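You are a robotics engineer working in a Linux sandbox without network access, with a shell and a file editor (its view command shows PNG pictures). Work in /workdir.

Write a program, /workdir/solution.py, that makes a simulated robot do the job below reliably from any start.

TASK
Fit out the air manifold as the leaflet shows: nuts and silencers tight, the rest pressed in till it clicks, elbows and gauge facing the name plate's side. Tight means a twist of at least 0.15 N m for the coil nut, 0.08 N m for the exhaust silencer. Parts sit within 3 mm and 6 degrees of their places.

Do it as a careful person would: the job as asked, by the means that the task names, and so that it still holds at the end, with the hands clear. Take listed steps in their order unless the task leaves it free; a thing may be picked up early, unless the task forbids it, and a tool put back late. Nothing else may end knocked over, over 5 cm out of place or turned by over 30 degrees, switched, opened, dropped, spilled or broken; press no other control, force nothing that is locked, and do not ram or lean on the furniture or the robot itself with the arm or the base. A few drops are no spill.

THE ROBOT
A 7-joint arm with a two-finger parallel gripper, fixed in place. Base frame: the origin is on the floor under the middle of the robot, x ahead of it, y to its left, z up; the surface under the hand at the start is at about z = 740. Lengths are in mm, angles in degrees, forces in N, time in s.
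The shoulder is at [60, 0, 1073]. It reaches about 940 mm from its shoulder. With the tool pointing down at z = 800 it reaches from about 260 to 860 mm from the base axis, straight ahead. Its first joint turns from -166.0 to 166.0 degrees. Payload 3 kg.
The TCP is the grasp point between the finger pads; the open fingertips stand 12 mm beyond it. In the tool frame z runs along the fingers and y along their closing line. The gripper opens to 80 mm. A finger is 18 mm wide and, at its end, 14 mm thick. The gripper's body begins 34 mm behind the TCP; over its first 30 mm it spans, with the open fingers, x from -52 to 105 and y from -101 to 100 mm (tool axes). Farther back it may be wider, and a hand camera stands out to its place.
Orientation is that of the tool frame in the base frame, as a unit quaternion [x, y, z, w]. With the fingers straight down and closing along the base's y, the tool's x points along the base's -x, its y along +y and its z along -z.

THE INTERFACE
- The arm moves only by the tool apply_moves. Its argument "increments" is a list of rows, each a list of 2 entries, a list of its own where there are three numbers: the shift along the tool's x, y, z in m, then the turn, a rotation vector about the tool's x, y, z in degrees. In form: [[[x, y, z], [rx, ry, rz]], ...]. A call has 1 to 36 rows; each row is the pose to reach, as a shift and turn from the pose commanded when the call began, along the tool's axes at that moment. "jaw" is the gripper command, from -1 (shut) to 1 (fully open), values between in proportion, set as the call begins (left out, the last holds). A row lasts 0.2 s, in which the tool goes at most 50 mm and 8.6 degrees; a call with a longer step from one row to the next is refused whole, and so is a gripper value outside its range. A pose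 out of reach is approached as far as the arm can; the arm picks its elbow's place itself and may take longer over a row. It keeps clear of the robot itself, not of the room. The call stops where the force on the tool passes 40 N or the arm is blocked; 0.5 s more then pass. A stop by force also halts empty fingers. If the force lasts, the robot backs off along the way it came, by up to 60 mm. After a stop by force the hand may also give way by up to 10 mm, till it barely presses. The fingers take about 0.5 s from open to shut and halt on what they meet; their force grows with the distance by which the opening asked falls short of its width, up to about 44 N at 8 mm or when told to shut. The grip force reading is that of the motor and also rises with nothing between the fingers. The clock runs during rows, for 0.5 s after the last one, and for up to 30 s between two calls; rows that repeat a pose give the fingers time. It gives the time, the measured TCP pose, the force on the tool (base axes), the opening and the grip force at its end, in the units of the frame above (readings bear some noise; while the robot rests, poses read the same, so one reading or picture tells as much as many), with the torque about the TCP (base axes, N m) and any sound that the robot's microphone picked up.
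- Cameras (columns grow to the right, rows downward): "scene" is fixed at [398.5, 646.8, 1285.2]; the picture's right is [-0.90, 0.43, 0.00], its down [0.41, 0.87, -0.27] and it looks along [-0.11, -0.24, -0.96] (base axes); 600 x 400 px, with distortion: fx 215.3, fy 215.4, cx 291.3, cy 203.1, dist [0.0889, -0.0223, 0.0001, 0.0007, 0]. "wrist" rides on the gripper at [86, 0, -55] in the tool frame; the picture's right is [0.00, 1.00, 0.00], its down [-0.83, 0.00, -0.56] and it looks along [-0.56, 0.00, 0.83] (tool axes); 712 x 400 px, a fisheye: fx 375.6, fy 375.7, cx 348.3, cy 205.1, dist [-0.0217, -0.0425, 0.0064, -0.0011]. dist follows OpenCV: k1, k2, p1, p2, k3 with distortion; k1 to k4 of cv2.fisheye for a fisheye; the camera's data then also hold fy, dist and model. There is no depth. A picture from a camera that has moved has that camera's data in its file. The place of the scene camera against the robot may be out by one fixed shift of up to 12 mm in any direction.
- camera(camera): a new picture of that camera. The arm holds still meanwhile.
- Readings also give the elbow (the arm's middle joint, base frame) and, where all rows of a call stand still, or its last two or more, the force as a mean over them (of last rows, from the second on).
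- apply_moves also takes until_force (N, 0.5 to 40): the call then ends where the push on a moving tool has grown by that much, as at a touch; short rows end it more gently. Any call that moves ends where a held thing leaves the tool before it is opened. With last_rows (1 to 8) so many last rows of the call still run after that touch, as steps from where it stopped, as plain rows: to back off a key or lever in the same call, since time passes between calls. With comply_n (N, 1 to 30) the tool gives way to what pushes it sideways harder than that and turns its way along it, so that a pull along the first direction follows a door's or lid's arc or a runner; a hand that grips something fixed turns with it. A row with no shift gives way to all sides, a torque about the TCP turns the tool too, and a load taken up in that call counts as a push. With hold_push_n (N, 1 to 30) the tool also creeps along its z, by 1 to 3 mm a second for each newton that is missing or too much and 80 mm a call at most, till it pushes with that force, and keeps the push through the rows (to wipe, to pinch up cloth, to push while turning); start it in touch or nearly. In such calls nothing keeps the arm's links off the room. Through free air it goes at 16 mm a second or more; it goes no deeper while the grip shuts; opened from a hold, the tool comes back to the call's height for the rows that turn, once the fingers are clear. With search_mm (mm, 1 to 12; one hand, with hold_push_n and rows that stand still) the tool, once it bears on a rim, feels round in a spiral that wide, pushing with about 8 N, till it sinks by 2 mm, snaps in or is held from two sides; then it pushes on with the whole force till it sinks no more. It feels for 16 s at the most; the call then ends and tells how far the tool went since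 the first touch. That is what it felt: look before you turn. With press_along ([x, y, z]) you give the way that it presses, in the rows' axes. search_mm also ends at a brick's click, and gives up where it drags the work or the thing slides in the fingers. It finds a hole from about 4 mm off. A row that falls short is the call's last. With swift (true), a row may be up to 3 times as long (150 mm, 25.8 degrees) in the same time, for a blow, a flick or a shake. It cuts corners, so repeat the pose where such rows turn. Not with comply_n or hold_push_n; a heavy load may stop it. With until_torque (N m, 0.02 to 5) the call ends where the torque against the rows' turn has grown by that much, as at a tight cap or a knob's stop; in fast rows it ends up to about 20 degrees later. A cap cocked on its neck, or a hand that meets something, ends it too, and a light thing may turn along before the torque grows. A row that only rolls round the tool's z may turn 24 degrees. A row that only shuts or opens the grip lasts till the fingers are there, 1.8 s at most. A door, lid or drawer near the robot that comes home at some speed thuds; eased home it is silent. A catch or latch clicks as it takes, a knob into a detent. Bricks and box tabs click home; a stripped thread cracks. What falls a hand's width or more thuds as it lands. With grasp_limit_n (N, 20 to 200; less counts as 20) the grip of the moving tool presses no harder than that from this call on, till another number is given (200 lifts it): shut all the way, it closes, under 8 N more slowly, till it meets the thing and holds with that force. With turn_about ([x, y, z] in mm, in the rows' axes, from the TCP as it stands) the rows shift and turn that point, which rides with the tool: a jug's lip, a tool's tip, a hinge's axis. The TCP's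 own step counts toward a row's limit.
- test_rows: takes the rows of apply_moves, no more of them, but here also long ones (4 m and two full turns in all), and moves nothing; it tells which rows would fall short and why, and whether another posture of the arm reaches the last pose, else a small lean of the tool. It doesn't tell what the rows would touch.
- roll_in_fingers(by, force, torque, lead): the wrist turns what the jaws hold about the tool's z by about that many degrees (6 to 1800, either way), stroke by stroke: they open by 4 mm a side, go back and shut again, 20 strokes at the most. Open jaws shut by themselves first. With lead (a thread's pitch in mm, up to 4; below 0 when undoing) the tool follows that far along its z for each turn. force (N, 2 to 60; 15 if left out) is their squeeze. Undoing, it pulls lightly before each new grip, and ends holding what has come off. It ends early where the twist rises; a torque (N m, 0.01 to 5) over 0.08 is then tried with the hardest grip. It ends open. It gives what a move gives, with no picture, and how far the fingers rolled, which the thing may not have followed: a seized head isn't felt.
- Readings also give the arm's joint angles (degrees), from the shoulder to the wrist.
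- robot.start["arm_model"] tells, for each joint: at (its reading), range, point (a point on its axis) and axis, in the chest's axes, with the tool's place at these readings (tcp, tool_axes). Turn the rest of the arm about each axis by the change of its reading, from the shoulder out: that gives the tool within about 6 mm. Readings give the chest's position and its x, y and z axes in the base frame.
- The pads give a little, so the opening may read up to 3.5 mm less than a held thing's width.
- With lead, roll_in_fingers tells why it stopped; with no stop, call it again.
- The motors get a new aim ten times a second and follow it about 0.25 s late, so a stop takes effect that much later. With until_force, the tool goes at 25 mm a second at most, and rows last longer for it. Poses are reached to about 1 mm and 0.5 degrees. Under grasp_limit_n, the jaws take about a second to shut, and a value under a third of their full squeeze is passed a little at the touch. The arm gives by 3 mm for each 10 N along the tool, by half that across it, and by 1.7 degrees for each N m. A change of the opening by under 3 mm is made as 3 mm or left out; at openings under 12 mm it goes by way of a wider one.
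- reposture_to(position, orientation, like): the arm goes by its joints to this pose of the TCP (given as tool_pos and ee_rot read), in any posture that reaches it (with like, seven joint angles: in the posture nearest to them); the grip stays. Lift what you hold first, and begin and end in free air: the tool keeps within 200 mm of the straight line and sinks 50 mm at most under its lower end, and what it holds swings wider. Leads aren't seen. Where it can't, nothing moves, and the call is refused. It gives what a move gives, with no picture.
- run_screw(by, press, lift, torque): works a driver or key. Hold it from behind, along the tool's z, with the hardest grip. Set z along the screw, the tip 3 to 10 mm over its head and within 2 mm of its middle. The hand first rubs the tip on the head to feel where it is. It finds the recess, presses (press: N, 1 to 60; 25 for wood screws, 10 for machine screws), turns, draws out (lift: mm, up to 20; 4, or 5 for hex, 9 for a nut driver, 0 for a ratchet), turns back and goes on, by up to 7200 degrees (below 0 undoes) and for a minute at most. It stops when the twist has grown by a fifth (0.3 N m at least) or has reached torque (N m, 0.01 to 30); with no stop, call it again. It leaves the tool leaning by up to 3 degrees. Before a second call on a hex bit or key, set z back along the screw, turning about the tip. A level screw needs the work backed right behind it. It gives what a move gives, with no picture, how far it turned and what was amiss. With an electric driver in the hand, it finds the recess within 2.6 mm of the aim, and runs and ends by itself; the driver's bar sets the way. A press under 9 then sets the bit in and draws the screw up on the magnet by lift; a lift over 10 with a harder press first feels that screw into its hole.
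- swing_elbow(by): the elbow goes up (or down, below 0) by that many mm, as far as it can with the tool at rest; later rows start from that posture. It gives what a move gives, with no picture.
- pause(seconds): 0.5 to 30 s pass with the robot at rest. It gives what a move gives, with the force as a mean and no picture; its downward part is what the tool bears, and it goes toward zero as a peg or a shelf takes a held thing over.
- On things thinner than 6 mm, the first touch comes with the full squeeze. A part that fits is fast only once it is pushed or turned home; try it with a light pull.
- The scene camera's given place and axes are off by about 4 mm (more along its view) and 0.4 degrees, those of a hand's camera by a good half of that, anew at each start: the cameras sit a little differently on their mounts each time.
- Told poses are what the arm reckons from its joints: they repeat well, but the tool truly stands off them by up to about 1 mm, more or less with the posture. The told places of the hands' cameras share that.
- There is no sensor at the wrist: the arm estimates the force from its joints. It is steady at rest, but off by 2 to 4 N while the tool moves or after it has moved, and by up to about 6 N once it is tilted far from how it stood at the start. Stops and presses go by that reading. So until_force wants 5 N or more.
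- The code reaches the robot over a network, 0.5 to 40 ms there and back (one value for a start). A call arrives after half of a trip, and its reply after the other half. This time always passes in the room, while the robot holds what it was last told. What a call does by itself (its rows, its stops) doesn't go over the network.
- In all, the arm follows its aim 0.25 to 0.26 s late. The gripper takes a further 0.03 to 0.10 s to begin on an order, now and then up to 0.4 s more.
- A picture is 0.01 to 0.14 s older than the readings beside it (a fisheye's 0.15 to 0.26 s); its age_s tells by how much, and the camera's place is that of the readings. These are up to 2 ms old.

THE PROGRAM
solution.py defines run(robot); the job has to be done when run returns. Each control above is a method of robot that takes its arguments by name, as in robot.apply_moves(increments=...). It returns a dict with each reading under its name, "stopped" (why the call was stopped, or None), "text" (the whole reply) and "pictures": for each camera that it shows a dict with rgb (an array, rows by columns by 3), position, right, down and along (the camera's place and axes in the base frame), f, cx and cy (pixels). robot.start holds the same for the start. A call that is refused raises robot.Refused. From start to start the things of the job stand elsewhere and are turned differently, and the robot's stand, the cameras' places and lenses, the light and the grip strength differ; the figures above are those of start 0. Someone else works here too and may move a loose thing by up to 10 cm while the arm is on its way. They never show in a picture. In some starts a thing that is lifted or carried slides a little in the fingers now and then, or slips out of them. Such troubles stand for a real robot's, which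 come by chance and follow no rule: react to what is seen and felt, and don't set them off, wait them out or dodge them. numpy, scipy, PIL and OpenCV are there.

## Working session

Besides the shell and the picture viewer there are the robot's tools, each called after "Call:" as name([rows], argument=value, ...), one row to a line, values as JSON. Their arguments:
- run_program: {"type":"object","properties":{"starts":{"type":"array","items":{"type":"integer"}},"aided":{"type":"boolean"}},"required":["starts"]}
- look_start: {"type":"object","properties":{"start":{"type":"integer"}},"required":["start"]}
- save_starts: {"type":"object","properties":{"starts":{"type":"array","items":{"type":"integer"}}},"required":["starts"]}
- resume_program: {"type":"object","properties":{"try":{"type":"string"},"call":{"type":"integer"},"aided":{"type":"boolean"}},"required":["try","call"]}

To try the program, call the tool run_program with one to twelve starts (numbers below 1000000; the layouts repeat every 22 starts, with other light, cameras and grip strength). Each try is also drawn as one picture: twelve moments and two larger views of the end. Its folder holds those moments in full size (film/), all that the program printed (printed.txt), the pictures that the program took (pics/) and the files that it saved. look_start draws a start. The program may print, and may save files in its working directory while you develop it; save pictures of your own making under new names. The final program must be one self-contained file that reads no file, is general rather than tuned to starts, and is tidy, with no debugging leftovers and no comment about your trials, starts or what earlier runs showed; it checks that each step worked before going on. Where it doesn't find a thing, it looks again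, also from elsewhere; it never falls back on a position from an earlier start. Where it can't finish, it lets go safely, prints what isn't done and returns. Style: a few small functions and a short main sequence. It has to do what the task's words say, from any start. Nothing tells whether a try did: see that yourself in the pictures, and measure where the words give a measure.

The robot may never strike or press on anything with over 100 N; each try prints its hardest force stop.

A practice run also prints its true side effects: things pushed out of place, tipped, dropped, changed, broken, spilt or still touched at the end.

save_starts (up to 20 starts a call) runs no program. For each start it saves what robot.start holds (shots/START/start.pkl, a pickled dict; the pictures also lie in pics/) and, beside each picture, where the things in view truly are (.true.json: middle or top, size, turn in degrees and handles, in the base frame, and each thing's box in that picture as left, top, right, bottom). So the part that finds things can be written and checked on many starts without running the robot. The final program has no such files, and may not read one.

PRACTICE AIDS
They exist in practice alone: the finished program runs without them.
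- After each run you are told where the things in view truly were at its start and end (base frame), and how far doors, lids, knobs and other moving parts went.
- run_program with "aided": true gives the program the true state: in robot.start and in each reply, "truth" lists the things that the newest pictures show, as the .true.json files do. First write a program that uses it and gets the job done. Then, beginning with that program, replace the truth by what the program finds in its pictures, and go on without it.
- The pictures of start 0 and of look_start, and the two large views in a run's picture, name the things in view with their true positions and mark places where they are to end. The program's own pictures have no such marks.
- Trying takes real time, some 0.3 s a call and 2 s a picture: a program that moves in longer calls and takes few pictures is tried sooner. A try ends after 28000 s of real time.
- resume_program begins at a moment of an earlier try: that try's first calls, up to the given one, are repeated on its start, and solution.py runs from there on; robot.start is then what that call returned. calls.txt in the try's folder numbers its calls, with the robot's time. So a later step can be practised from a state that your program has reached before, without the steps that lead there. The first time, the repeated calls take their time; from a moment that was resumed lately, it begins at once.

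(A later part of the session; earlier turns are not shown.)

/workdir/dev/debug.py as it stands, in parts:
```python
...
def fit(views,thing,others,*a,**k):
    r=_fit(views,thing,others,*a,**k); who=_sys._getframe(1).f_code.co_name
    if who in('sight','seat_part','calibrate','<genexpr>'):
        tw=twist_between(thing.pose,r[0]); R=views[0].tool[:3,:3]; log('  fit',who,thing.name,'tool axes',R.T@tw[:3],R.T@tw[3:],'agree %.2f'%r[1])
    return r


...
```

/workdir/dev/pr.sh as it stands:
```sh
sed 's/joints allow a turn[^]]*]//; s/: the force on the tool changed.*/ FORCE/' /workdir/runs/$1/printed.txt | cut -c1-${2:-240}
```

```bash
cd /workdir/dev; awk '/^[0-9]/{n=$1} n>=1078' ../runs/021_start72/log.txt | grep -v "_picture<" | sed 's/: the force on the tool changed.*/ FORCE/; s/tool axes //; s/joints allow a turn[^]]*]//; s/array//g' | cut -c1-170; awk '/^[0-9]/{n=$1} n>=745 && n<=775 || n>=805 && n<=834' ../runs/021_start72/log.txt | grep -v "_picture<\|travel" | sed 's/: the force on the tool changed.*/ FORCE/; s/tool axes //; s/joints allow a turn[^]]*]//; s/array//g' | cut -c1-150
```

```text
1078 t2613.9 move<go_straight<travel [519.5, 360.6, 849.9] F[2.4, 0.4, -0.9] gap 18.9 q7 -75 
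1079 t2615.1 move<grip<travel [519.6, 360.5, 849.8] F[2.1, 0.5, -0.9] gap 80.0 q7 -75 
1080 t2617.4 swing<travel<take [-9.7, 571.7, 850.5] F[0.9, 1.6, -0.5] gap 80.0 q7 -14 
1081 t2619.9 move<go_straight<travel [-9.0, 572.1, 801.5] F[1.8, 0.8, 0.5] gap 80.0 q7 -14 
## picture 1083 take
##   make_out gauge [-12.5 586.1 740. ] -> ('same', ([-0.4, -0.1, -0. ,  0. , -0. , -0. ]))
1084 t2623.2 move<take<take [-8.9, 572.0, 801.6] F[1.7, 0.9, 0.6] gap 49.9 q7 -14 
1085 t2625.7 move<take<take [-9.6, 572.2, 756.7] F[0.7, 1.1, 0.8] gap 49.9 q7 -14 
1086 t2627.1 move<grip<take [-9.4, 572.1, 756.6] F[0.3, 1.1, -0.7] gap 39.1 q7 -14 
1087 t2629.0 move<go_straight<travel [-9.6, 572.2, 889.8] F[1.7, 0.5, -1.7] gap 39.1 q7 -15 
1088 t2630.8 swing<travel<insert [10.0, 587.5, 827.0] F[1.7, -0.6, 0.8] gap 39.1 q7 -28 
1089 t2632.5 swing<travel<insert [114.2, 631.6, 890.2] F[1.4, 2.2, 2.9] gap 39.1 q7 -42 
1090 t2635.9 move<go_straight<travel [114.6, 631.9, 817.7] F[3.5, 0.4, 2.6] gap 39.1 q7 -38 
## picture 1092 sight
##   fit sight gauge [0.1 0.3 0.3] [ 0.1 -0.2  0.2] agree 0.68
##   fit sight rack [-0.1 -0.3 -0.1] [-0.  0.  0.] agree 0.77
1093 t2637.9 move<insert<stand_in_rack [114.4, 632.8, 812.5] F[3.4, 1.3, -0.6] gap 39.1 q7 -38 
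1094 t2639.8 move<insert<stand_in_rack [114.4, 632.6, 793.8] F[3.4, -0.8, -0.1] gap 39.1 q7 -38 
1095 t2640.8 move<grip<let_go [114.3, 632.6, 793.8] F[3.6, -0.6, 0.6] gap 45.0 q7 -38 
1096 t2642.3 move<let_go<stand_in_rack [114.0, 632.5, 838.9] F[4.0, -0.1, 2.3] gap 45.0 q7 -39 
## MOVE gauge [120.8 630.9 779.3] -> block [380.5 504.5 774.3] w 20 lean 0 0 cost 0.3 cpu 165
1097 t2643.5 move<go_straight<travel [114.1, 632.6, 890.4] F[3.2, 1.9, 0.4] gap 45.0 q7 -42 
1098 t2644.4 move<grip<travel [114.0, 632.8, 890.0] F[2.3, 2.0, 1.0] gap 60.1 q7 -42 
1099 t2646.4 swing<travel<take [120.6, 630.9, 889.8] F[0.4, 0.5, -1.0] gap 60.1 q7 11 
1100 t2648.4 move<go_straight<travel [120.6, 631.3, 853.9] F[0.9, 1.3, 0.5] gap 60.1 q7 11 
## picture 1102 take
##   make_out gauge [120.8 630.9 759.8] -> ('same', ([ 0.3, -0.1, -0. , -0.5, -0.4, -0.3]))
1103 t2652.2 move<take<take [120.6, 631.3, 854.0] F[0.9, 1.0, -0.2] gap 30.1 q7 12 
1104 t2655.1 move<take<take [120.6, 631.0, 798.4] F[2.5, -1.0, 0.7] gap 30.1 q7 12 
1105 t2656.1 move<grip<take [120.7, 631.0, 798.5] F[3.4, -0.6, 1.4] gap 20.1 q7 12 
1106 t2657.3 move<go_straight<travel [120.8, 630.8, 838.7] F[2.3, -0.2, 0.4] gap 20.1 q7 12 
1107 t2660.1 swing<travel<insert [380.5, 504.7, 857.3] F[1.1, 1.1, -1.6] gap 20.1 q7 92 
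1108 t2661.4 move<go_straight<travel [380.6, 505.0, 837.1] F[2.4, 1.1, 0.2] gap 20.1 q7 92 
## picture 1110 sight
##   fit sight gauge [ 1.3  0.3 -1.2] [-0.4 -0.1 -0. ] agree 0.58
##   fit sight gauge [ 0.3  0.4 -1.4] [-0.5 -2.2  0. ] agree 0.62
##   fit sight gauge [ 0.1  0.4 -5.2] [-0.4 -2.3 -0. ] agree 0.61
##   fit sight gauge [0.4 0.3 2.5] [-0.5 -2.2 -0. ] agree 0.62
##   fit sight gauge [ 5.3 -0.3 -3.6] [ 0.7  1.8 -0.6] agree 0.20
##   fit sight block [-0.6 -0.3  0.6] [-0. -0.  0.] agree 0.48
1111 t2663.8 move<insert<seat_part [381.5, 503.3, 830.3] F[2.9, -0.2, -2.1] gap 20.1 q7 91 
1112 t2665.2 move<insert<seat_part [381.7, 503.3, 825.2] F[-0.2, 1.2, 1.2] gap 20.1 q7 91  | stopped in row 4 FORCE
1113 t2683.6 push<insert<seat_part [381.5, 501.7, 813.8] F[4.2, 3.5, 7.0] gap 20.1 q7 91  | the tool went since the first touch: [0.0, -1.8, 0.0]
1114 t2685.7 push<press_home<seat_part [381.7, 501.6, 812.8] F[1.6, 0.1, 16.7] gap 20.1 q7 91 
1115 t2687.8 push<press_home<seat_part [381.1, 503.5, 812.4] F[0.1, 0.4, 26.1] gap 20.1 q7 91  | heard: snap
1116 t2689.1 move<grip<let_go [381.4, 503.5, 812.2] F[4.1, -1.3, -0.5] gap 25.1 q7 91 
1117 t2690.6 move<let_go<seat_part [379.5, 499.2, 843.2] F[2.7, -2.3, 0.0] gap 25.1 q7 91 
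## picture 1119 seat_part
##   fit seat_part gauge [ 0.9 -1.2 -1.8] [ 0.  -1.7 -0.7] agree 0.70
##   presence seat_part gauge [0.48, 0.98]
## The manifold is fitted out.
## end t 2691.6 cpu 167 calls 1120
1120 t2692.8 move<withdraw<run [380.5, 499.5, 923.5] F[1.3, 1.4, 0.7] gap 25.1 q7 93 
## picture 750 sight
##   fit sight elbow [-0.6  0.4  0.7] [-0.3 -0.1  0.4] agree 0.59
##   fit sight rack [-0.3  0.1 -0. ] [ 0.1 -0.   0. ] agree 0.73
751 t1984.0 move<insert<stand_in_rack [140.6, 668.0, 797.2] F[3.3, 2.0, 0.6] gap 28.8 q7 -41 
752 t1986.0 move<insert<stand_in_rack [140.5, 668.0, 778.3] F[2.0, 0.1, 0.7] gap 28.8 q7 -40 
753 t1986.9 move<grip<let_go [140.6, 668.0, 778.2] F[2.0, 0.0, 0.8] gap 35.0 q7 -40 
754 t1988.4 move<let_go<stand_in_rack [140.9, 667.8, 823.2] F[1.8, 0.6, 1.1] gap 35.0 q7 -42 
## MOVE elbow [150.6 667.7 764.8] -> block [393.3 461.  773.7] w 14 lean 0 0 cost 1.3 cpu 22
## picture 760 take
##   make_out elbow [150.6 667.7 759.8] -> ('same', ([-0.4,  0. ,  0.1,  0. , -0.1, -1. ]))
761 t1997.8 move<take<take [149.9, 662.7, 825.1] F[2.3, 1.6, -0.2] gap 23.9 q7 -6 
762 t2000.1 move<take<take [150.1, 663.3, 780.1] F[2.7, -0.5, 0.1] gap 23.9 q7 -6 
763 t2001.0 move<grip<take [150.0, 663.3, 780.1] F[2.2, -0.4, 0.4] gap 13.0 q7 -6 
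## picture 768 sight
##   fit sight elbow [-0.4  0.3  0.4] [ 0.1  0.  -0. ] agree 0.51
##   fit sight elbow [-0.3  0.3  0.3] [ 0.1 -0.3 -0. ] agree 0.50
##   fit sight elbow [-0.6  0.3 -0.7] [  0.1 -10.3  -0. ] agree 0.27
##   fit sight elbow [ 2.7  0.3 -0.8] [ 0.1 10.5  0.1] agree 0.47
##   fit sight elbow [ 1.2  0.5 -0.8] [-0.2 -3.6 -0.1] agree 0.17
##   fit sight block [-0.4  0.2  0.2] [ 0.1 -0.1  0. ] agree 0.49
769 t2010.7 move<insert<seat_part [391.5, 457.8, 813.6] F[0.5, 0.2, 0.2] gap 13.0 q7 -173 
770 t2012.2 move<insert<seat_part [391.4, 458.1, 806.0] F[-0.2, -0.2, 0.2] gap 13.0 q7 -174  | stopped in row 5 FORCE
771 t2019.7 push<insert<seat_part [391.4, 457.2, 795.5] F[0.2, -0.2, 0.8] gap 13.0 q7 -174  | the tool went since the first touch: [-0.2, -0.7, 0.2] |
772 t2021.8 push<press_home<seat_part [391.6, 457.7, 795.0] F[-4.3, -7.0, 17.9] gap 13.0 q7 -173 
773 t2024.0 push<press_home<seat_part [391.5, 457.8, 794.0] F[-5.0, -10.2, 26.3] gap 13.0 q7 -173  | heard: snap
774 t2025.3 move<grip<let_go [391.4, 457.7, 793.9] F[1.1, -1.6, 1.2] gap 19.2 q7 -173 
775 t2026.8 move<let_go<seat_part [391.1, 457.8, 828.3] F[2.9, 0.0, 0.6] gap 19.2 q7 -174 
805 t2093.2 move<grip<take [453.1, 229.6, 757.1] F[0.5, 1.1, 1.4] gap 28.8 q7 96 
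## picture 811 sight
##   fit sight elbow [-0.4  0.9  0.5] [0.3 0.  0.4] agree 0.45
##   fit sight rack [-0.2  0.   0. ] [ 0.1 -0.  -0. ] agree 0.71
812 t2105.1 move<insert<stand_in_rack [113.9, 641.5, 796.3] F[1.8, 0.8, 1.3] gap 28.8 q7 -40 
813 t2106.5 move<insert<stand_in_rack [113.1, 641.6, 791.7] F[3.8, 0.2, 3.1] gap 28.8 q7 -40  | stopped in row 4 FORCE
814 t2109.8 push<insert<stand_in_rack [113.4, 640.9, 777.8] F[1.8, 1.0, 1.3] gap 28.8 q7 -40  | the tool went since the first touch: [0.1, -0.6, -13.6
815 t2110.7 move<grip<let_go [113.3, 640.9, 777.8] F[1.9, 0.8, 1.3] gap 35.0 q7 -40 
816 t2112.2 move<let_go<stand_in_rack [113.5, 640.8, 822.6] F[3.3, 0.1, 1.4] gap 35.0 q7 -41 
## MOVE elbow [122.9 637.5 764.6] -> block [443.3 420.7 773.5] w 14 lean 0 0 cost 1.3 cpu 49
## picture 822 take
##   make_out elbow [122.9 637.5 759.6] -> ('same', ([ 0.4,  1.9,  0.1,  3.4, -0.6, -0.9]))
823 t2123.1 move<take<take [121.7, 633.9, 824.9] F[1.2, 2.4, 0.5] gap 23.9 q7 -167 
824 t2125.4 move<take<take [121.9, 633.9, 779.7] F[1.4, 1.4, 0.2] gap 23.9 q7 -168 
825 t2126.3 move<grip<take [121.9, 633.9, 779.7] F[1.1, 1.6, 0.4] gap 13.0 q7 -168 
## picture 830 sight
##   fit sight elbow [ 1.2  0.  -0.3] [-0.1  0.1 -0.1] agree 0.54
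##   fit sight elbow [ 1.2  0.  -0.3] [-0.   0.1 -0.1] agree 0.55
##   fit sight elbow [-1.3  0.   0.5] [-0.   2.3  0. ] agree 0.28
##   fit sight elbow [-1.5  0.3 -0.5] [ 0.  -4.6  0.1] agree 0.33
##   fit sight elbow [ 0.2 -0.3 -1.3] [ 0.2 -1.4  0.1] agree 0.15
##   fit sight block [-0.4  0.1  0.1] [ 0. -0.  0.] agree 0.45
831 t2139.6 move<insert<seat_part [442.3, 419.1, 812.3] F[0.9, -0.8, 0.0] gap 13.0 q7 -6 
832 t2141.0 move<insert<seat_part [442.5, 419.1, 807.2] F[2.6, 0.5, -0.2] gap 13.0 q7 -6  | stopped in row 5 FORCE
833 t2146.0 push<insert<seat_part [440.6, 416.4, 796.8] F[3.2, 3.3, 0.6] gap 13.0 q7 -7  | the tool went since the first touch: [-1.8, -2.9, -10.4] | 
834 t2152.6 push<press_home<seat_part [441.4, 417.6, 792.4] F[0.6, 0.2, 13.1] gap 13.0 q7 -7  | heard: snap
```

View /workdir/runs/021_start72/film.png

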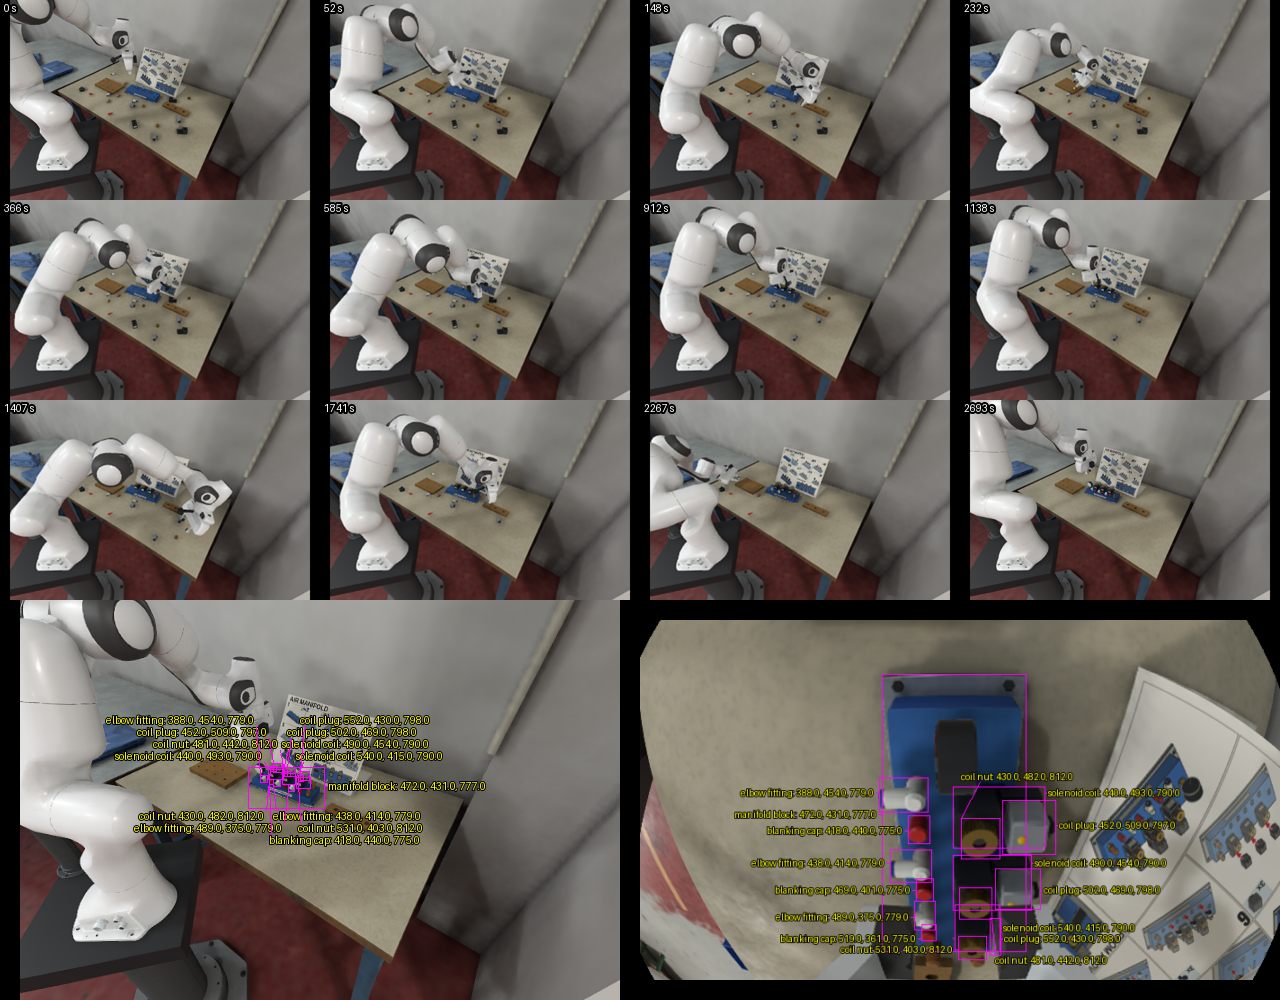

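```bash
cd /workdir/dev && cat mk.sh res.sh lg.sh debug.py && wc -l src/*.py && cat src/a_geometry.py src/b_shapes.py src/c_view.py
```

```text
# sh mk.sh [extra.py ...]: development build; "sh mk.sh final" builds the clean one
if [ "$1" = final ]; then cat src/*.py > ../solution.py; else cat src/*.py debug.py "$@" > ../solution.py; fi
# sh res.sh RUN PICTURE : a build that carries on from that picture (resume at call PICTURE-1)
cat > /tmp/x_go.py <<F


def run(robot):
    bench=restore(robot,'$1',$2)
    try:
        for kind, seat in STEPS[len(bench.fitted):${3:-99}]:
            fit_part(bench, kind, seat)
        print("The manifold is fitted out.")
    except (Trouble, robot.Refused) as trouble:
        print(f"Stopped: {trouble}.")
    finally:
        _pk.dump(_dump(bench),open('final.pkl','wb')); print('end t',_S['t'],'cpu',round(_time.process_time()),'calls',_S['calls'])
    withdraw(bench)
F
sh mk.sh x_restore.py /tmp/x_go.py
# sh lg.sh RUN FROM TO [width] : the log between two call numbers, without the idle calls
awk -v a=$2 -v b=$3 '/^[0-9]/{n=$1} n>=a && n<=b' /workdir/runs/$1*/log.txt | grep -v "_picture<" | grep -v "fit <genexpr>" | sed 's/: the force on the tool changed.*/ FORCE/; s/tool axes //; s/joints allow a turn[^]]*]//; s/the twist at the wrist //; s/the tool went since the first touch/went/; s/; the commanded pose is now the measured one//; s/array//g' | cut -c1-${4:-190}


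# ======== development logging ========
import pickle as _pk, time as _time
np.set_printoptions(precision=1,suppress=True,linewidth=220)
_S={'n':0,'t':0,'bench':None,'calls':0}
_note=Arm.note
def _log_note(self,reply,aim=None):
    _S['t']=reply.get('t',0); _S['calls']+=1
    extra=[l for l in reply.get('text','').split('\n') if l.split(':')[0] not in ('t','tool_pos','ee_rot','force','ft_torque','finger_gap','finger_force','joint angles','elbow','chest position','chest axes','mean force')]
    if _S['calls']>1: _LOG.write('%d t%.1f %s %s F%s gap %.1f q7 %.0f %s\n'%(_S['calls']-1,_S['t'],_sys._getframe(1).f_code.co_name+'<'+_sys._getframe(2).f_code.co_name+'<'+_sys._getframe(3).f_code.co_name,reply['tool_pos'],reply['force'],reply['finger_gap'],reply['joint angles'][6],' | '.join(extra)[:300])); _LOG.flush()
    return _note(self,reply,aim)
import sys as _sys
_LOG=open('log.txt','w')
Arm.note=_log_note
_print=print
def print(*a,**k):
    _print(*a,**k); _LOG.write('## '+' '.join(map(str,a))+'\n'); _LOG.flush()
def log(*a): _LOG.write('## '+' '.join(map(str,a))+'\n'); _LOG.flush()
def _dump(b):
    d=lambda ts:[(t.name,t.pose,t.blur) for t in ts]
    return dict(scenery=d(b.scenery.values()),fitted=d(b.fitted),loose=d(b.loose),held=d([b.arm.held] if b.arm.held else []),fix=b.fix,tint=b.tint,gap=b.arm.gap,tool=b.arm.tool,joints=b.arm.joints,spots=b.spots,doubt=b.doubt)
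def _picture(self):
    self.note(self.robot.pause(seconds=0.5), self.aim)
    o=self.robot.camera(camera='wrist'); _S['calls']+=1; n=_S['calls']-1
    who=_sys._getframe(2).f_code.co_name
    _pk.dump(dict(who=who,truth=o.get('truth'),state=_dump(_S['bench']),cam={k:v for k,v in o['pictures']['wrist'].items() if k!='rgb'}),open('v%04d.pkl'%n,'wb'))
    log('picture',n,who)
    return o['pictures']['wrist']
Arm.picture=_picture
_init=Bench.__init__
def _binit(self,arm): _init(self,arm); _S['bench']=self
Bench.__init__=_binit
_survey=Bench.survey
def _bsurvey(self,*a):
    _survey(self,*a); print('survey',_S['t'],'cpu',round(_time.process_time()),'fix',twist_between(np.eye(4),self.fix),'parts',len(self.loose),{k:sum(p.name==k for p in self.loose) for k in COUNTS if sum(p.name==k for p in self.loose)!=COUNTS[k]})
    _pk.dump(_dump(self),open('survey.pkl','wb'))
Bench.survey=_bsurvey
_take=take
def take(bench,move):
    T=move.source@move.grasp; G=move.goal@move.grasp; lean=lambda T:round(np.degrees(np.arcsin(-T[2,0])))
    log('MOVE',move.part.name,move.part.centre(),'->',move.host.name,move.goal[:3,3],'w',move.width,'lean',lean(T),lean(G),'cost %.1f'%move.cost,'cpu',round(_time.process_time()))
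    return _take(bench,move)
_fit=fit
def fit(views,thing,others,*a,**k):
    r=_fit(views,thing,others,*a,**k); who=_sys._getframe(1).f_code.co_name
    if who in('sight','seat_part','calibrate','<genexpr>'):
        tw=twist_between(thing.pose,r[0]); R=views[0].tool[:3,:3]; log('  fit',who,thing.name,'tool axes',R.T@tw[:3],R.T@tw[3:],'agree %.2f'%r[1])
    return r


_presence=presence
def presence(view,thing,others):
    r=_presence(view,thing,others); who=_sys._getframe(1).f_code.co_name
    if who not in('take_stock',): log('  presence',who,thing.name,np.round(r,2).tolist())
    return r
_make_out=make_out
def make_out(view,place,others,known=None):
    before=known and known.pose; r=_make_out(view,place,others,known)
    if known and _sys._getframe(2).f_code.co_name!='survey' and (r is not known or _sys._getframe(2).f_code.co_name=='take'):
        log('  make_out',known.name,place,'->',('same',twist_between(before,r.pose)) if r is known else r and (r.name,r.centre(),r.pose[2,:3]))
    elif r and not known and _S['bench'].spots is not None and _sys._getframe(3).f_code.co_name!='survey': log('  found',r.name,r.centre(),r.pose[2,:3])
    return r
_run=run
def run(robot):
    try: _run(robot)
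    finally:
        _pk.dump(_dump(_S['bench']),open('final.pkl','wb')); print('end t',_S['t'],'cpu',round(_time.process_time()),'calls',_S['calls'])
   70 src/a_geometry.py
  129 src/b_shapes.py
  281 src/c_view.py
   82 src/d_parts.py
  136 src/e_arm.py
   88 src/f_room.py
  138 src/g_plan.py
  180 src/h_bench.py
  284 src/i_job.py
 1388 total
"""Fits out the air manifold in the leaflet's order.

Lengths are in mm, angles in degrees; a pose is a 4 x 4 matrix in the base frame.
"""
from collections import Counter
from dataclasses import dataclass, replace
from itertools import islice, product
from operator import attrgetter, itemgetter

import cv2
import numpy as np
from scipy.spatial import ConvexHull
from scipy.spatial.transform import Rotation

# ---------------------------------------------------------------- poses

X, Y, Z = np.eye(3)
norm = np.linalg.norm
inv = np.linalg.inv
first, cost_of = itemgetter(0), attrgetter("cost")


def pose(place=(0, 0, 0), axes=np.eye(3)):
    T = np.eye(4)
    T[:3, :3], T[:3, 3] = axes, place
    return T


def shift(x=0.0, y=0.0, z=0.0):
    return pose((x, y, z))


def turn(axis, angle=1.0):
    return pose(axes=cv2.Rodrigues(np.radians(np.multiply(axis, float(angle))))[0])


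def carry(T, points):
    return np.asarray(points, float) @ T[:3, :3].T + T[:3, 3]


def raised(T, height):
    return shift(z=height) @ T


def nudged(T, twist):
    """T shifted by twist[:3] and turned about its own origin by twist[3:]."""
    return pose(T[:3, 3] + twist[:3], (turn(twist[3:]) @ T)[:3, :3])


def twist_between(A, B):
    rotation = Rotation.from_matrix(B[:3, :3] @ A[:3, :3].T)
    return np.r_[B[:3, 3] - A[:3, 3], rotation.as_rotvec(degrees=True)]


def heading(v):
    return np.degrees(np.arctan2(v[1], v[0]))


def unit(v):
    return v / np.maximum(norm(v, axis=-1, keepdims=True), 1e-9)


def angle_between(a, b):
    return np.degrees(np.arccos(np.clip(unit(a) @ unit(b), -1, 1)))


def wrapped(angle):
    return (angle + 180) % 360 - 180


# ---------------------------------------------------------------- shapes

class Solid:
    """A convex piece of one colour, with points spread along its edges."""

    def __init__(self, colour, corners, at=np.eye(4), step=1.0):
        self.colour, self.corners = colour, carry(at, corners)
        self.centre = (self.corners.min(0) + self.corners.max(0)) / 2
        self.radius = norm(self.corners - self.centre, axis=1).max()
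        hull = ConvexHull(self.corners)
        self.planes = np.unique(hull.equations.round(4), axis=0)
        samples = []
        for i, (facet, others) in enumerate(zip(hull.simplices, hull.neighbors)):
            for k, j in enumerate(others):
                n1, n2 = hull.equations[i, :3], hull.equations[j, :3]
                if i < j and n1 @ n2 < 0.999:
                    a, b = self.corners[np.delete(facet, k)]
                    count = max(1, round(norm(b - a) / step))
                    samples += [(a + (b - a) * (s + 0.5) / count, unit(b - a), n1, n2) for s in range(count)]
        self.edges = np.array(samples)

    def depth(self, eye, rays):
        """How far each ray runs till it meets the solid."""
        slope = rays @ self.planes[:, :3].T
        t = -(self.planes[:, :3] @ eye + self.planes[:, 3]) / np.where(slope == 0, 1e-12, slope)
        enter, leave = np.where(slope < 0, t, 0).max(1), np.where(slope >= 0, t, np.inf).min(1)
        return np.where(enter < leave, enter, np.inf)


def rod(colour, *rings, sides=20, at=np.eye(4)):
    """A round or many-sided bar along z; each ring is (z, width)."""
    a = np.arange(sides) * 2 * np.pi / sides
    return Solid(colour, [(w / 2 * np.cos(t), w / 2 * np.sin(t), z) for z, w in rings for t in a], at)


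def box(colour, xs, ys, zs, bevel=(0, 0, 0), at=np.eye(4), step=1.0):
    corners = np.array([(x, y, z) for x in xs for y in ys for z in zs], float)
    inward = np.sign(corners.mean(0) - corners) * bevel
    cut = [corners + inward * (1 - np.eye(3)[k]) for k in range(3) if bevel[k]]
    return Solid(colour, np.vstack(cut or [corners]), at, step)


def disc(colour, width, x, y, z, at=np.eye(4)):
    return rod(colour, (z - 0.1, width), (z + 0.05, width), at=at @ shift(x, y))


def stem(colour):
    return rod(colour, (-14, 6), (-13.2, 7.6), (0, 7.6))


@dataclass(eq=False)
class Thing:
    name: str
    solids: list
    pose: np.ndarray
    blur: float = 0.0  # the distance from which a loose part was made out; 0 where the hand put it in a hole
    doubts: int = 0  # how often it has been made out differently

    def corners(self):
        return carry(self.pose, np.vstack([s.corners for s in self.solids]))

    def centre(self):
        corners = np.vstack([s.corners for s in self.solids])
        return carry(self.pose, (corners.min(0) + corners.max(0)) / 2)

    def at(self, T):
        return replace(self, pose=T)

    def joined(self, parts):
        return replace(self, solids=self.solids + [Solid(s.colour, s.corners, inv(self.pose) @ part.pose)
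                                                   for part in parts for s in part.solids])


# ---------------------------------------------------------------- the things of the job

# A part's z points up from its shoulder when it is fitted; its -y then faces the name plate's side.
FRONT = turn(X, 90)
SHAPES = {
    "silencer": [rod("bronze", (9, 15), (25.5, 15), (28, 10)), rod("brass", (0, 19.5), (9, 19.5), sides=6, at=turn(Z, 30)),
                 rod("brass", (-5, 9.2), (0, 9.2))],
    "coil": [box("black", (-14, 14), (-15, 15), (0, 32), (2.5, 2.5, 0)), box("black", (-14, 14), (17, 45), (0, 14)),
             disc("black", 11.3, 0, 0, 32), box("black", (-7.2, 7.2), (23.8, 38.2), (13.9, 14.05)),
             box("white", (-9, 9), (-15.05, -14.9), (11, 23))],
    "nut": [rod("brass", (0, 22.6), (12, 22.6), sides=28), disc("brass", 8, 0, 0, 12)],
    "plug": [box("grey", (-13, 13), (-11.9, 13), (0, 26.2), (1.8, 1.8, 1.8)), box("black", (-5.9, 5.9), (-5.9, 5.9), (-7.5, 0)),
             rod("black", (-18.7, 14), (-13, 14), sides=8, at=shift(z=13.5) @ FRONT @ turn(Z, 22.5)),
             disc("brass", 6, 0, -3.9, 26.6)],
    "elbow": [rod("white", (0, 14), (22, 14), (24, 10)), rod("white", (0, 13.6), (20, 13.6), at=shift(z=16) @ FRONT),
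              rod("blue", (20, 12), (23, 12), at=shift(z=16) @ FRONT), stem("black")],
    "cap": [rod("red", (0, 14), (15, 14), (16, 12)), stem("red")],
    "gauge": [rod("black", (-10, 38.5), (-9, 40.5), (9, 40.5), (10, 38.5), sides=32, at=shift(z=33) @ FRONT),
              disc("white", 38, 0, 0, 10, at=shift(z=33) @ FRONT), disc("gloss", 38, 0, 0, 10, at=shift(z=33) @ inv(FRONT)),
              box("brass", (-6.8, 6.8), (-6.8, 6.8), (0, 14)), stem("brass")],
}

# The ways in which a part can rest on a flat top, the usual and the rare ones, by which of its sides is then down.
SIDES = [(1, 0, 0), (-1, 0, 0)]
RESTS = {
    "silencer": ([(1, 0, 0.06)], [-Z, Z]),
    "coil": ([-Z], SIDES + [-Y, Z, (0, 5, 8.5)]),
    "nut": ([-Z], [X]),
    "plug": (SIDES, [-Y, Y, -Z, Z, (0, 8, -7), (0, 7, 8), (8, 7, 0), (-8, 7, 0), (3, 7, 3), (-3, 7, 3), (3, 7, -3), (-3, 7, -3)]),
    "elbow": (SIDES, [-Z, Z, Y]),
    "cap": ([X], [-Z, Z]),
    "gauge": ([-Y, Y], [(5, 0, -2), (-5, 0, -2)]),
}

# The block and the racks have their origin in the middle of their top.
PORTS = [(x, -26) for x in range(-80, 81, 32)] + [(-117, 0)]
EXHAUSTS = [(117, 23), (117, -23)]
STEMS = [(0, 14), (-64, 14), (64, 14)]
STEM_HOLES = [(x, y) for x in (-85, -35, 15) for y in (-34, 8)] + [(75, 30)]
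THREAD_HOLES = [(-60, 48), (75, -34)]
PEG_HOLES = [(-62, 0), (0, 0), (62, 0)]
TABLE_TOP, LEAFLET_SLOPE = 740.0, turn(X, 62)
SCENERY = {
    "table": [box("table", (-600, 600), (-350, 350), (-0.2, 0), step=8)],
    "leaflet": [box("hidden", (-210, 210), (0, 297), (-0.2, 0), at=LEAFLET_SLOPE, step=6)],
    "leaflet's room": [Solid("hidden", [(x, *at) for x in (-213, 213) for at in ((-3, 0), (138, 265), (240, 0))], step=500)],
    "block": [box("blue", (-134, 134), (-42, 42), (-30, 0), step=3),
              box("grey", (-150, 150), (-50, 50), (-34, -30), step=6),
              box("white", (-55, 55), (-42.3, -42), (-23, -8.5), step=6)]
             + [disc("brass", 15, *at, 0) for at in PORTS] + [disc("black", 8.9, *at, 0.1) for at in PORTS]
             + [disc("black", 10.3, *at, 0) for at in EXHAUSTS]
             + [rod("grey", *rings, at=shift(*at)) for at in STEMS for rings in (((0, 10), (30, 10)), ((30, 8), (41, 8)))],
    "rack": [box("wood", (-110, 110), (-65, 65), (-20, 0), step=3)]
            + [disc("black", 8.4, *at, 0) for at in STEM_HOLES] + [disc("black", 10.2, *at, 0) for at in THREAD_HOLES],
    "plug rack": [box("wood", (-95, 95), (-25, 25), (-16, 0), step=3)] + [disc("black", 17.4, *at, 0) for at in PEG_HOLES],
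}
# ---------------------------------------------------------------- pictures

MOUNT = pose((86.66, -0.2, -55.4), np.array([[0, 1, 0], [-0.82688, 0, -0.56238], [-0.56238, 0, 0.82688]]).T)
FINGER = [Solid("hidden", [(x, y, z) for x in (-10, 10) for y, z in
                         ((-0.4, 12.6), (15, 12.6), (-0.4, -6.6), (10, -34), (27, -34), (27, -21))], step=50)]

# Mean and spread of warmth, greenness and log brightness against the table's, and how greenness follows warmth.
COLOURS = {
    "table": ((0.00, 0.000, -0.10), (0.028, 0.011, 0.33), 0.06),
    "white": ((-0.16, -0.030, 0.22), (0.035, 0.012, 0.22), 0.12),
    "grey": ((-0.23, -0.043, -0.28), (0.045, 0.015, 0.22), 0.11),
    "black": ((-0.20, -0.050, -1.40), (0.090, 0.030, 0.33), 0.18),
    "gloss": ((-0.21, -0.047, -0.95), (0.080, 0.025, 0.60), 0.15),
    "wood": ((0.56, 0.057, -0.45), (0.090, 0.014, 0.28), 0.26),
    "bronze": ((0.70, 0.040, -0.58), (0.090, 0.015, 0.25), 0.20),
    "brass": ((0.75, 0.193, -0.65), (0.170, 0.022, 0.38), 0.31),
    "red": ((1.13, -0.600, -0.60), (0.280, 0.060, 0.35), -0.42),
    "blue": ((-1.20, -0.010, -0.55), (0.250, 0.055, 0.35), -0.05),
}
NAMES = list(COLOURS) + ["hidden", "room"]


def shades(rgb):
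    log = np.log(rgb.astype(np.float32) + 6)
    return np.stack([log[..., 0] - log[..., 2], log[..., 1] - (log[..., 0] + log[..., 2]) / 2,
                     np.log(rgb.mean(-1, dtype=np.float32) + 6)], -1)


def table_shade(rgb, tint, widths=(0.04, 0.04)):
    """The most common shade near a tint."""
    seen = shades(rgb).reshape(-1, 3)
    for width in widths:
        weight = np.exp(-0.5 * (((seen[:, :2] - tint) * (1, 2.5) / width) ** 2).sum(1)) * (seen[:, 2] > 3.8) + 1e-9
        shade = weight @ seen / weight.sum()
        tint = shade[:2]
    return shade


def sample(image, pixels):
    return cv2.remap(image, pixels.astype(np.float32), None, cv2.INTER_LINEAR, borderMode=cv2.BORDER_REPLICATE)


def trace(origin, things, rays):
    """How far each ray runs among these things, and the colour that it meets."""
    flat = rays.reshape(-1, 3)
    depth, colour = np.full(len(flat), np.inf), np.full(len(flat), NAMES.index("room"))
    for thing in things:
        eye = carry(inv(thing.pose), origin)
        for solid in thing.solids:
            towards = solid.centre - eye
            least = towards @ towards - solid.radius ** 2
            near = np.flatnonzero(flat @ (thing.pose[:3, :3] @ towards) > (np.sqrt(least) if least > 0 else -np.inf))
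            if len(near):
                hit = solid.depth(eye, flat[near] @ thing.pose[:3, :3])
                nearer = hit < depth[near]
                depth[near[nearer]], colour[near[nearer]] = hit[nearer], NAMES.index(solid.colour)
    return depth.reshape(rays.shape[:-1]), colour.reshape(rays.shape[:-1])


class View:
    """One picture of the hand's camera; `fix` is how the camera truly sits on its mount."""

    def __init__(self, picture, gap, fix, tint):
        axes = np.array([picture["right"], picture["down"], picture["along"]], float).T
        self.told = pose(picture["position"], Rotation.from_matrix(axes).as_matrix())
        self.tool = self.told @ inv(MOUNT)
        self.camera = self.told @ fix
        self.focal = np.array([picture["f"], picture["fy"]])
        self.centre = np.array([picture["cx"], picture["cy"]])
        self.dist = np.r_[picture["dist"][::-1], 1.0]
        self.rgb = cv2.GaussianBlur(picture["rgb"], (0, 0), 0.6)
        self.size = np.array(self.rgb.shape[1::-1])
        self.shade = table_shade(self.rgb[::4, ::4], tint)
        self.fingers = [Thing("finger", FINGER, self.tool @ turn(Z, side) @ shift(y=gap / 2)) for side in (0, 180)]

    @property
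    def eye(self):
        return self.camera[:3, 3]

    def project(self, points):
        q = (points - self.eye) @ self.camera[:3, :3]
        r = np.maximum(np.hypot(q[..., 0], q[..., 1]), 1e-9)
        theta = np.minimum(np.arctan2(r, q[..., 2]), 1.4)
        return self.centre + self.focal * q[..., :2] * (theta * np.polyval(self.dist, theta ** 2) / r)[..., None]

    def rays(self, pixels):
        xy = (np.asarray(pixels, float) - self.centre) / self.focal
        theta = r = norm(xy, axis=-1, keepdims=True)
        for _ in range(8):
            theta = np.minimum(r / np.polyval(self.dist, theta ** 2), 1.4)
        return np.concatenate([unit(xy) * np.sin(theta), np.cos(theta)], -1) @ self.camera[:3, :3].T

    def pixels(self, step=1):
        return np.stack(np.meshgrid(*(np.arange(0, n, step) for n in self.size)), -1)

    def shows(self, pixels):
        return ((pixels > 2) & (pixels < self.size - 3)).all(-1) & (norm(pixels - self.centre, axis=-1) < 0.46 * self.size[0])

    def likeness(self, pixels):
        """How much each of these pixels is like each colour, from 0 to 1."""
        rgb = sample(self.rgb, pixels)
        seen = shades(rgb) - self.shade.astype(np.float32)
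        alike = np.zeros((len(NAMES),) + pixels.shape[:-1], np.float32)
        for k, (mean, spread, slope) in enumerate(COLOURS.values()):
            off = seen - np.float32(mean)
            off[..., 1] -= slope * off[..., 0]
            alike[k] = np.exp(-((off / np.float32(spread)) ** 2).sum(-1) / 10)
        glare = (rgb[..., 0] > 235) & (seen[..., 2] > 0.3)
        for name in ("brass", "white"):
            alike[NAMES.index(name)] = np.maximum(alike[NAMES.index(name)], 0.7 * glare)
        return alike

    def trace(self, things, rays):
        return trace(self.eye, things + self.fingers, rays)


# ---------------------------------------------------------------- finding by colour

class Patch:
    """A straightened square of a picture about a point, with what each colour would explain better than `others`."""

    def __init__(self, view, centre, half, others):
        self.eye, self.half, self.range = view.eye, half, norm(centre - view.eye)
        ahead = unit(centre - view.eye)
        right = unit(np.cross(view.camera[:3, 1], ahead))
        self.axes = np.array([right, np.cross(ahead, right), ahead])
        steps = np.arange(-half, half + 1.0)
        self.rays = unit(np.stack(np.broadcast_arrays(steps, steps[:, None], self.range), -1) @ self.axes)
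        pixels = view.project(view.eye + self.rays)
        self.depth, colour = view.trace(others, self.rays)
        alike = view.likeness(pixels)
        alike[NAMES.index("room")] = 0.6
        self.open = view.shows(pixels) & (colour != NAMES.index("hidden")) & (self.depth > self.range - 20)
        self.gain = (alike - np.take_along_axis(alike, colour[None], 0)) * self.open

    def flat(self, points):
        q = (points - self.eye) @ self.axes.T
        return q[:, :2] * self.range / q[:, 2:] + self.half

    def match(self, thing, reach, normal=Z):
        """Shifts a thing by up to `reach` across `normal` to where it fits best; gives the score and the thing there."""
        size = 2 * (self.half - reach) + 1
        labels = np.full((size, size), 255, np.uint8)
        for solid in sorted(thing.solids, key=lambda s: -norm(carry(thing.pose, s.centre) - self.eye)):
            hull = cv2.convexHull(np.int32((self.flat(carry(thing.pose, solid.corners)) - reach) * 16))
            cv2.fillConvexPoly(labels, hull, NAMES.index(solid.colour), shift=4)
        scores = sum(cv2.matchTemplate(self.gain[k], np.float32(labels == k), cv2.TM_CCORR)
                     for k in {NAMES.index(solid.colour) for solid in thing.solids})
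        _, score, _, (u, v) = cv2.minMaxLoc(scores)
        centre = thing.centre()
        ray = np.r_[self.flat(centre[None])[0] + (u, v) - reach - self.half, self.range] @ self.axes
        moved = self.eye + ray * ((centre - self.eye) @ normal) / (ray @ normal)
        return score, thing.at(pose(moved - centre) @ thing.pose)

    def presence(self, thing):
        """How much better a thing explains the pixels that it covers, what share of it shows, and how large an area."""
        depth, colour = trace(self.eye, [thing], self.rays)
        covered = colour < len(COLOURS)
        shown = self.open & covered & (depth < self.depth)
        gain, area = np.take_along_axis(self.gain, colour[None], 0)[0], shown.sum()
        return gain[shown].sum() / max(area, 1), area / max(covered.sum(), area + 15), area


def presence(view, thing, others):
    """How much better a picture is explained with a thing than without it, and what share of the thing shows."""
    if not view.shows(view.project(thing.centre())):
        return 0.0, 0.0
    return Patch(view, thing.centre(), 38, others).presence(thing)[:2]


def find_slab(views, thing, size, height, others, table=None):
    """Lays the pictures out flat at a height, and gives the pose of the best rectangle of the thing's colour."""
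    cell, half = (4, 190) if table else (8, 180)
    steps = cell * np.arange(-half, half + 1.0)
    frame = pose(np.r_[(table.pose if table else shift(400))[:2, 3], height])
    grid = carry(frame, np.stack(np.broadcast_arrays(steps, steps[:, None], 0), -1))
    total, weight = np.zeros(grid.shape[:2]), np.zeros(grid.shape[:2])
    for view in views:
        pixels, offset = view.project(grid), grid - view.eye
        seen = view.shows(pixels)
        seen[seen] = view.trace(others, unit(offset[seen]))[0] > norm(offset[seen], axis=1)
        total += seen * (np.minimum(4 * view.likeness(pixels)[NAMES.index(thing.solids[0].colour)], 2) - 1)
        weight += seen
    votes = total / np.maximum(weight, 1)
    if table:
        votes[(abs(carry(inv(table.pose), grid)[..., :2]) > table.solids[0].corners[:, :2].max(0)).any(-1)] = -1
    inner = np.round(np.divide(size, cell)).astype(int)
    best = -np.inf, None
    for yaw in range(180):
        turned = cv2.warpAffine(votes, cv2.getRotationMatrix2D((half, half), yaw, 1), votes.shape)
        sums = [cv2.boxFilter(turned, -1, tuple((inner // 2 * 2 + 1 + rim).tolist()), normalize=False) for rim in (0, 6)]
        _, score, _, (u, v) = cv2.minMaxLoc(2 * sums[0] - sums[1])
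        if score > best[0]:
            best = score, frame @ turn(Z, yaw) @ shift(steps[u], steps[v])
    return best[1]


def find_leaflet(views, table):
    """The pose of the leaflet, from where its foot and its sides hide the table."""
    rim = np.array([(x, 0, 0, 0, -1, 0) for x in range(-200, 201, 40)]
                   + [(210 * side, y, 0, side, 0, 0) for side in (-1, 1) for y in range(20, 120, 20)])
    places = np.array([(x, y, 0) for x in range(-400, 401, 8) for y in range(0, 300, 6)])
    bare = [(view.likeness(view.pixels(2))[NAMES.index("table")] - 0.3) * np.isinf(view.trace([], view.rays(view.pixels(2)))[0])
            for view in views]
    best = -np.inf, None
    for yaw in range(-12, 13, 3):
        score = np.zeros(len(places))
        for side in (-1, 1):
            border = carry(turn(Z, yaw) @ LEAFLET_SLOPE, rim[:, :3] + 7 * side * rim[:, 3:])
            points = carry(table.pose, places[:, None] + border)
            for view, image in zip(views, bare):
                pixels = view.project(points)
                score += side * (sample(image, pixels / 2) * view.shows(pixels)).sum(1)
        if score.max() > best[0]:
            best = score.max(), table.pose @ pose(places[score.argmax()]) @ turn(Z, yaw)
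    return best[1]


# ---------------------------------------------------------------- fitting by edges

def outline(view, thing, others):
    """Points and tangents of the edges of a thing that show in a picture."""
    point, tangent, n1, n2 = np.vstack([s.edges for s in thing.solids]).transpose(1, 0, 2)
    towards = carry(inv(thing.pose), view.eye) - point
    front1, front2 = (towards * n1).sum(1) > 0, (towards * n2).sum(1) > 0
    sharp = (front1 != front2) | (front1 & ((n1 * n2).sum(1) < 0.55))
    point, tangent = carry(thing.pose, point[sharp]), tangent[sharp] @ thing.pose[:3, :3].T
    depth, _ = view.trace(others + [thing], unit(point - view.eye))
    shown = (depth > norm(point - view.eye, axis=1) - 1.5) & view.shows(view.project(point))
    return point[shown], tangent[shown]


def find_edges(view, points, tangents, reach):
    """Looks across each expected edge: its pixel, its normal, how far off it is seen, and how clearly."""
    pixels = view.project(points)
    normals = unit(view.project(points + 0.2 * tangents) - pixels) @ np.array([[0, 1], [-1, 0]])
    steps = np.arange(-reach - 1, reach + 1.01, 0.5)
    profile = sample(view.rgb.astype(np.float32), pixels[:, None] + steps[:, None] * normals[:, None])
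    change = (profile[:, 2:] - profile[:, :-2]) / np.sqrt(profile.mean((1, 2), keepdims=True) + 10)
    grey = change.mean(2, keepdims=True)
    strength = np.sqrt(grey[..., 0] ** 2 + 4 * ((change - grey) ** 2).sum(2))
    peak = (strength[:, 1:-1] >= strength[:, 2:]) & (strength[:, 1:-1] > strength[:, :-2])
    merit = peak * np.sqrt(strength[:, 1:-1]) * np.exp(-0.5 * (steps[2:-2] / reach) ** 2)
    k, rows = merit.argmax(1) + 1, np.arange(len(points))
    before, best, after = strength[rows, k - 1], strength[rows, k], strength[rows, k + 1]
    offsets = steps[k + 1] + np.clip(0.25 * (after - before) / (2 * best - before - after + 1e-6), -0.5, 0.5)
    return pixels, normals, offsets, np.clip(best - 0.3, 0, 1) * (merit.max(1) > 0)


def fit(views, thing, others, spread, reaches=(5, 3, 2, 2), axes=np.eye(3), fix=None):
    """Moves a thing till its edges lie on those seen; gives its pose and how well they then agree.

    `spread` is how far off its place and turn may be, along `axes`. With `fix`, the camera's seat is fitted too."""
    scale = np.r_[spread, () if fix is None else (3, 3, 3, 0.3, 0.3, 0.3)]

    def arrange(x):
        twist = x * scale
        for view in views if fix is not None else ():
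            view.camera = view.told @ nudged(fix, twist[6:])
        return nudged(thing.pose, np.r_[axes @ twist[:3], axes @ twist[3:6]])

    x, agreement = np.zeros(len(scale)), 0.0
    for reach in np.round(np.multiply(reaches, max(1, 170 / norm(thing.centre() - views[0].eye)))):
        T = arrange(x)
        outlines = [(view, *outline(view, thing.at(T), others)) for view in views]
        seen = [(view, points, *find_edges(view, points, tangents, reach))
                for view, points, tangents in outlines if len(points)]
        if not seen:
            break
        columns = []
        for step in np.eye(len(x)) * 0.01:
            move = arrange(x + step) @ inv(T)
            columns.append(np.concatenate([((view.project(carry(move, points)) - pixels) * normals).sum(1) / 0.01
                                           for view, points, pixels, normals, *_ in seen]))
        J, dx = np.array(columns).T, np.zeros(len(x))
        offsets, clarity = (np.concatenate([s[k] for s in seen]) for k in (4, 5))
        for _ in range(5):
            weight = clarity / (1 + ((offsets - J @ dx) / (reach / 3)) ** 2) ** 2
            dx = np.linalg.solve(J.T @ (J * weight[:, None]) + np.eye(len(x)), J.T @ (weight * offsets) - x)
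        x, agreement = x + dx, weight.mean()
    return arrange(x), agreement
```

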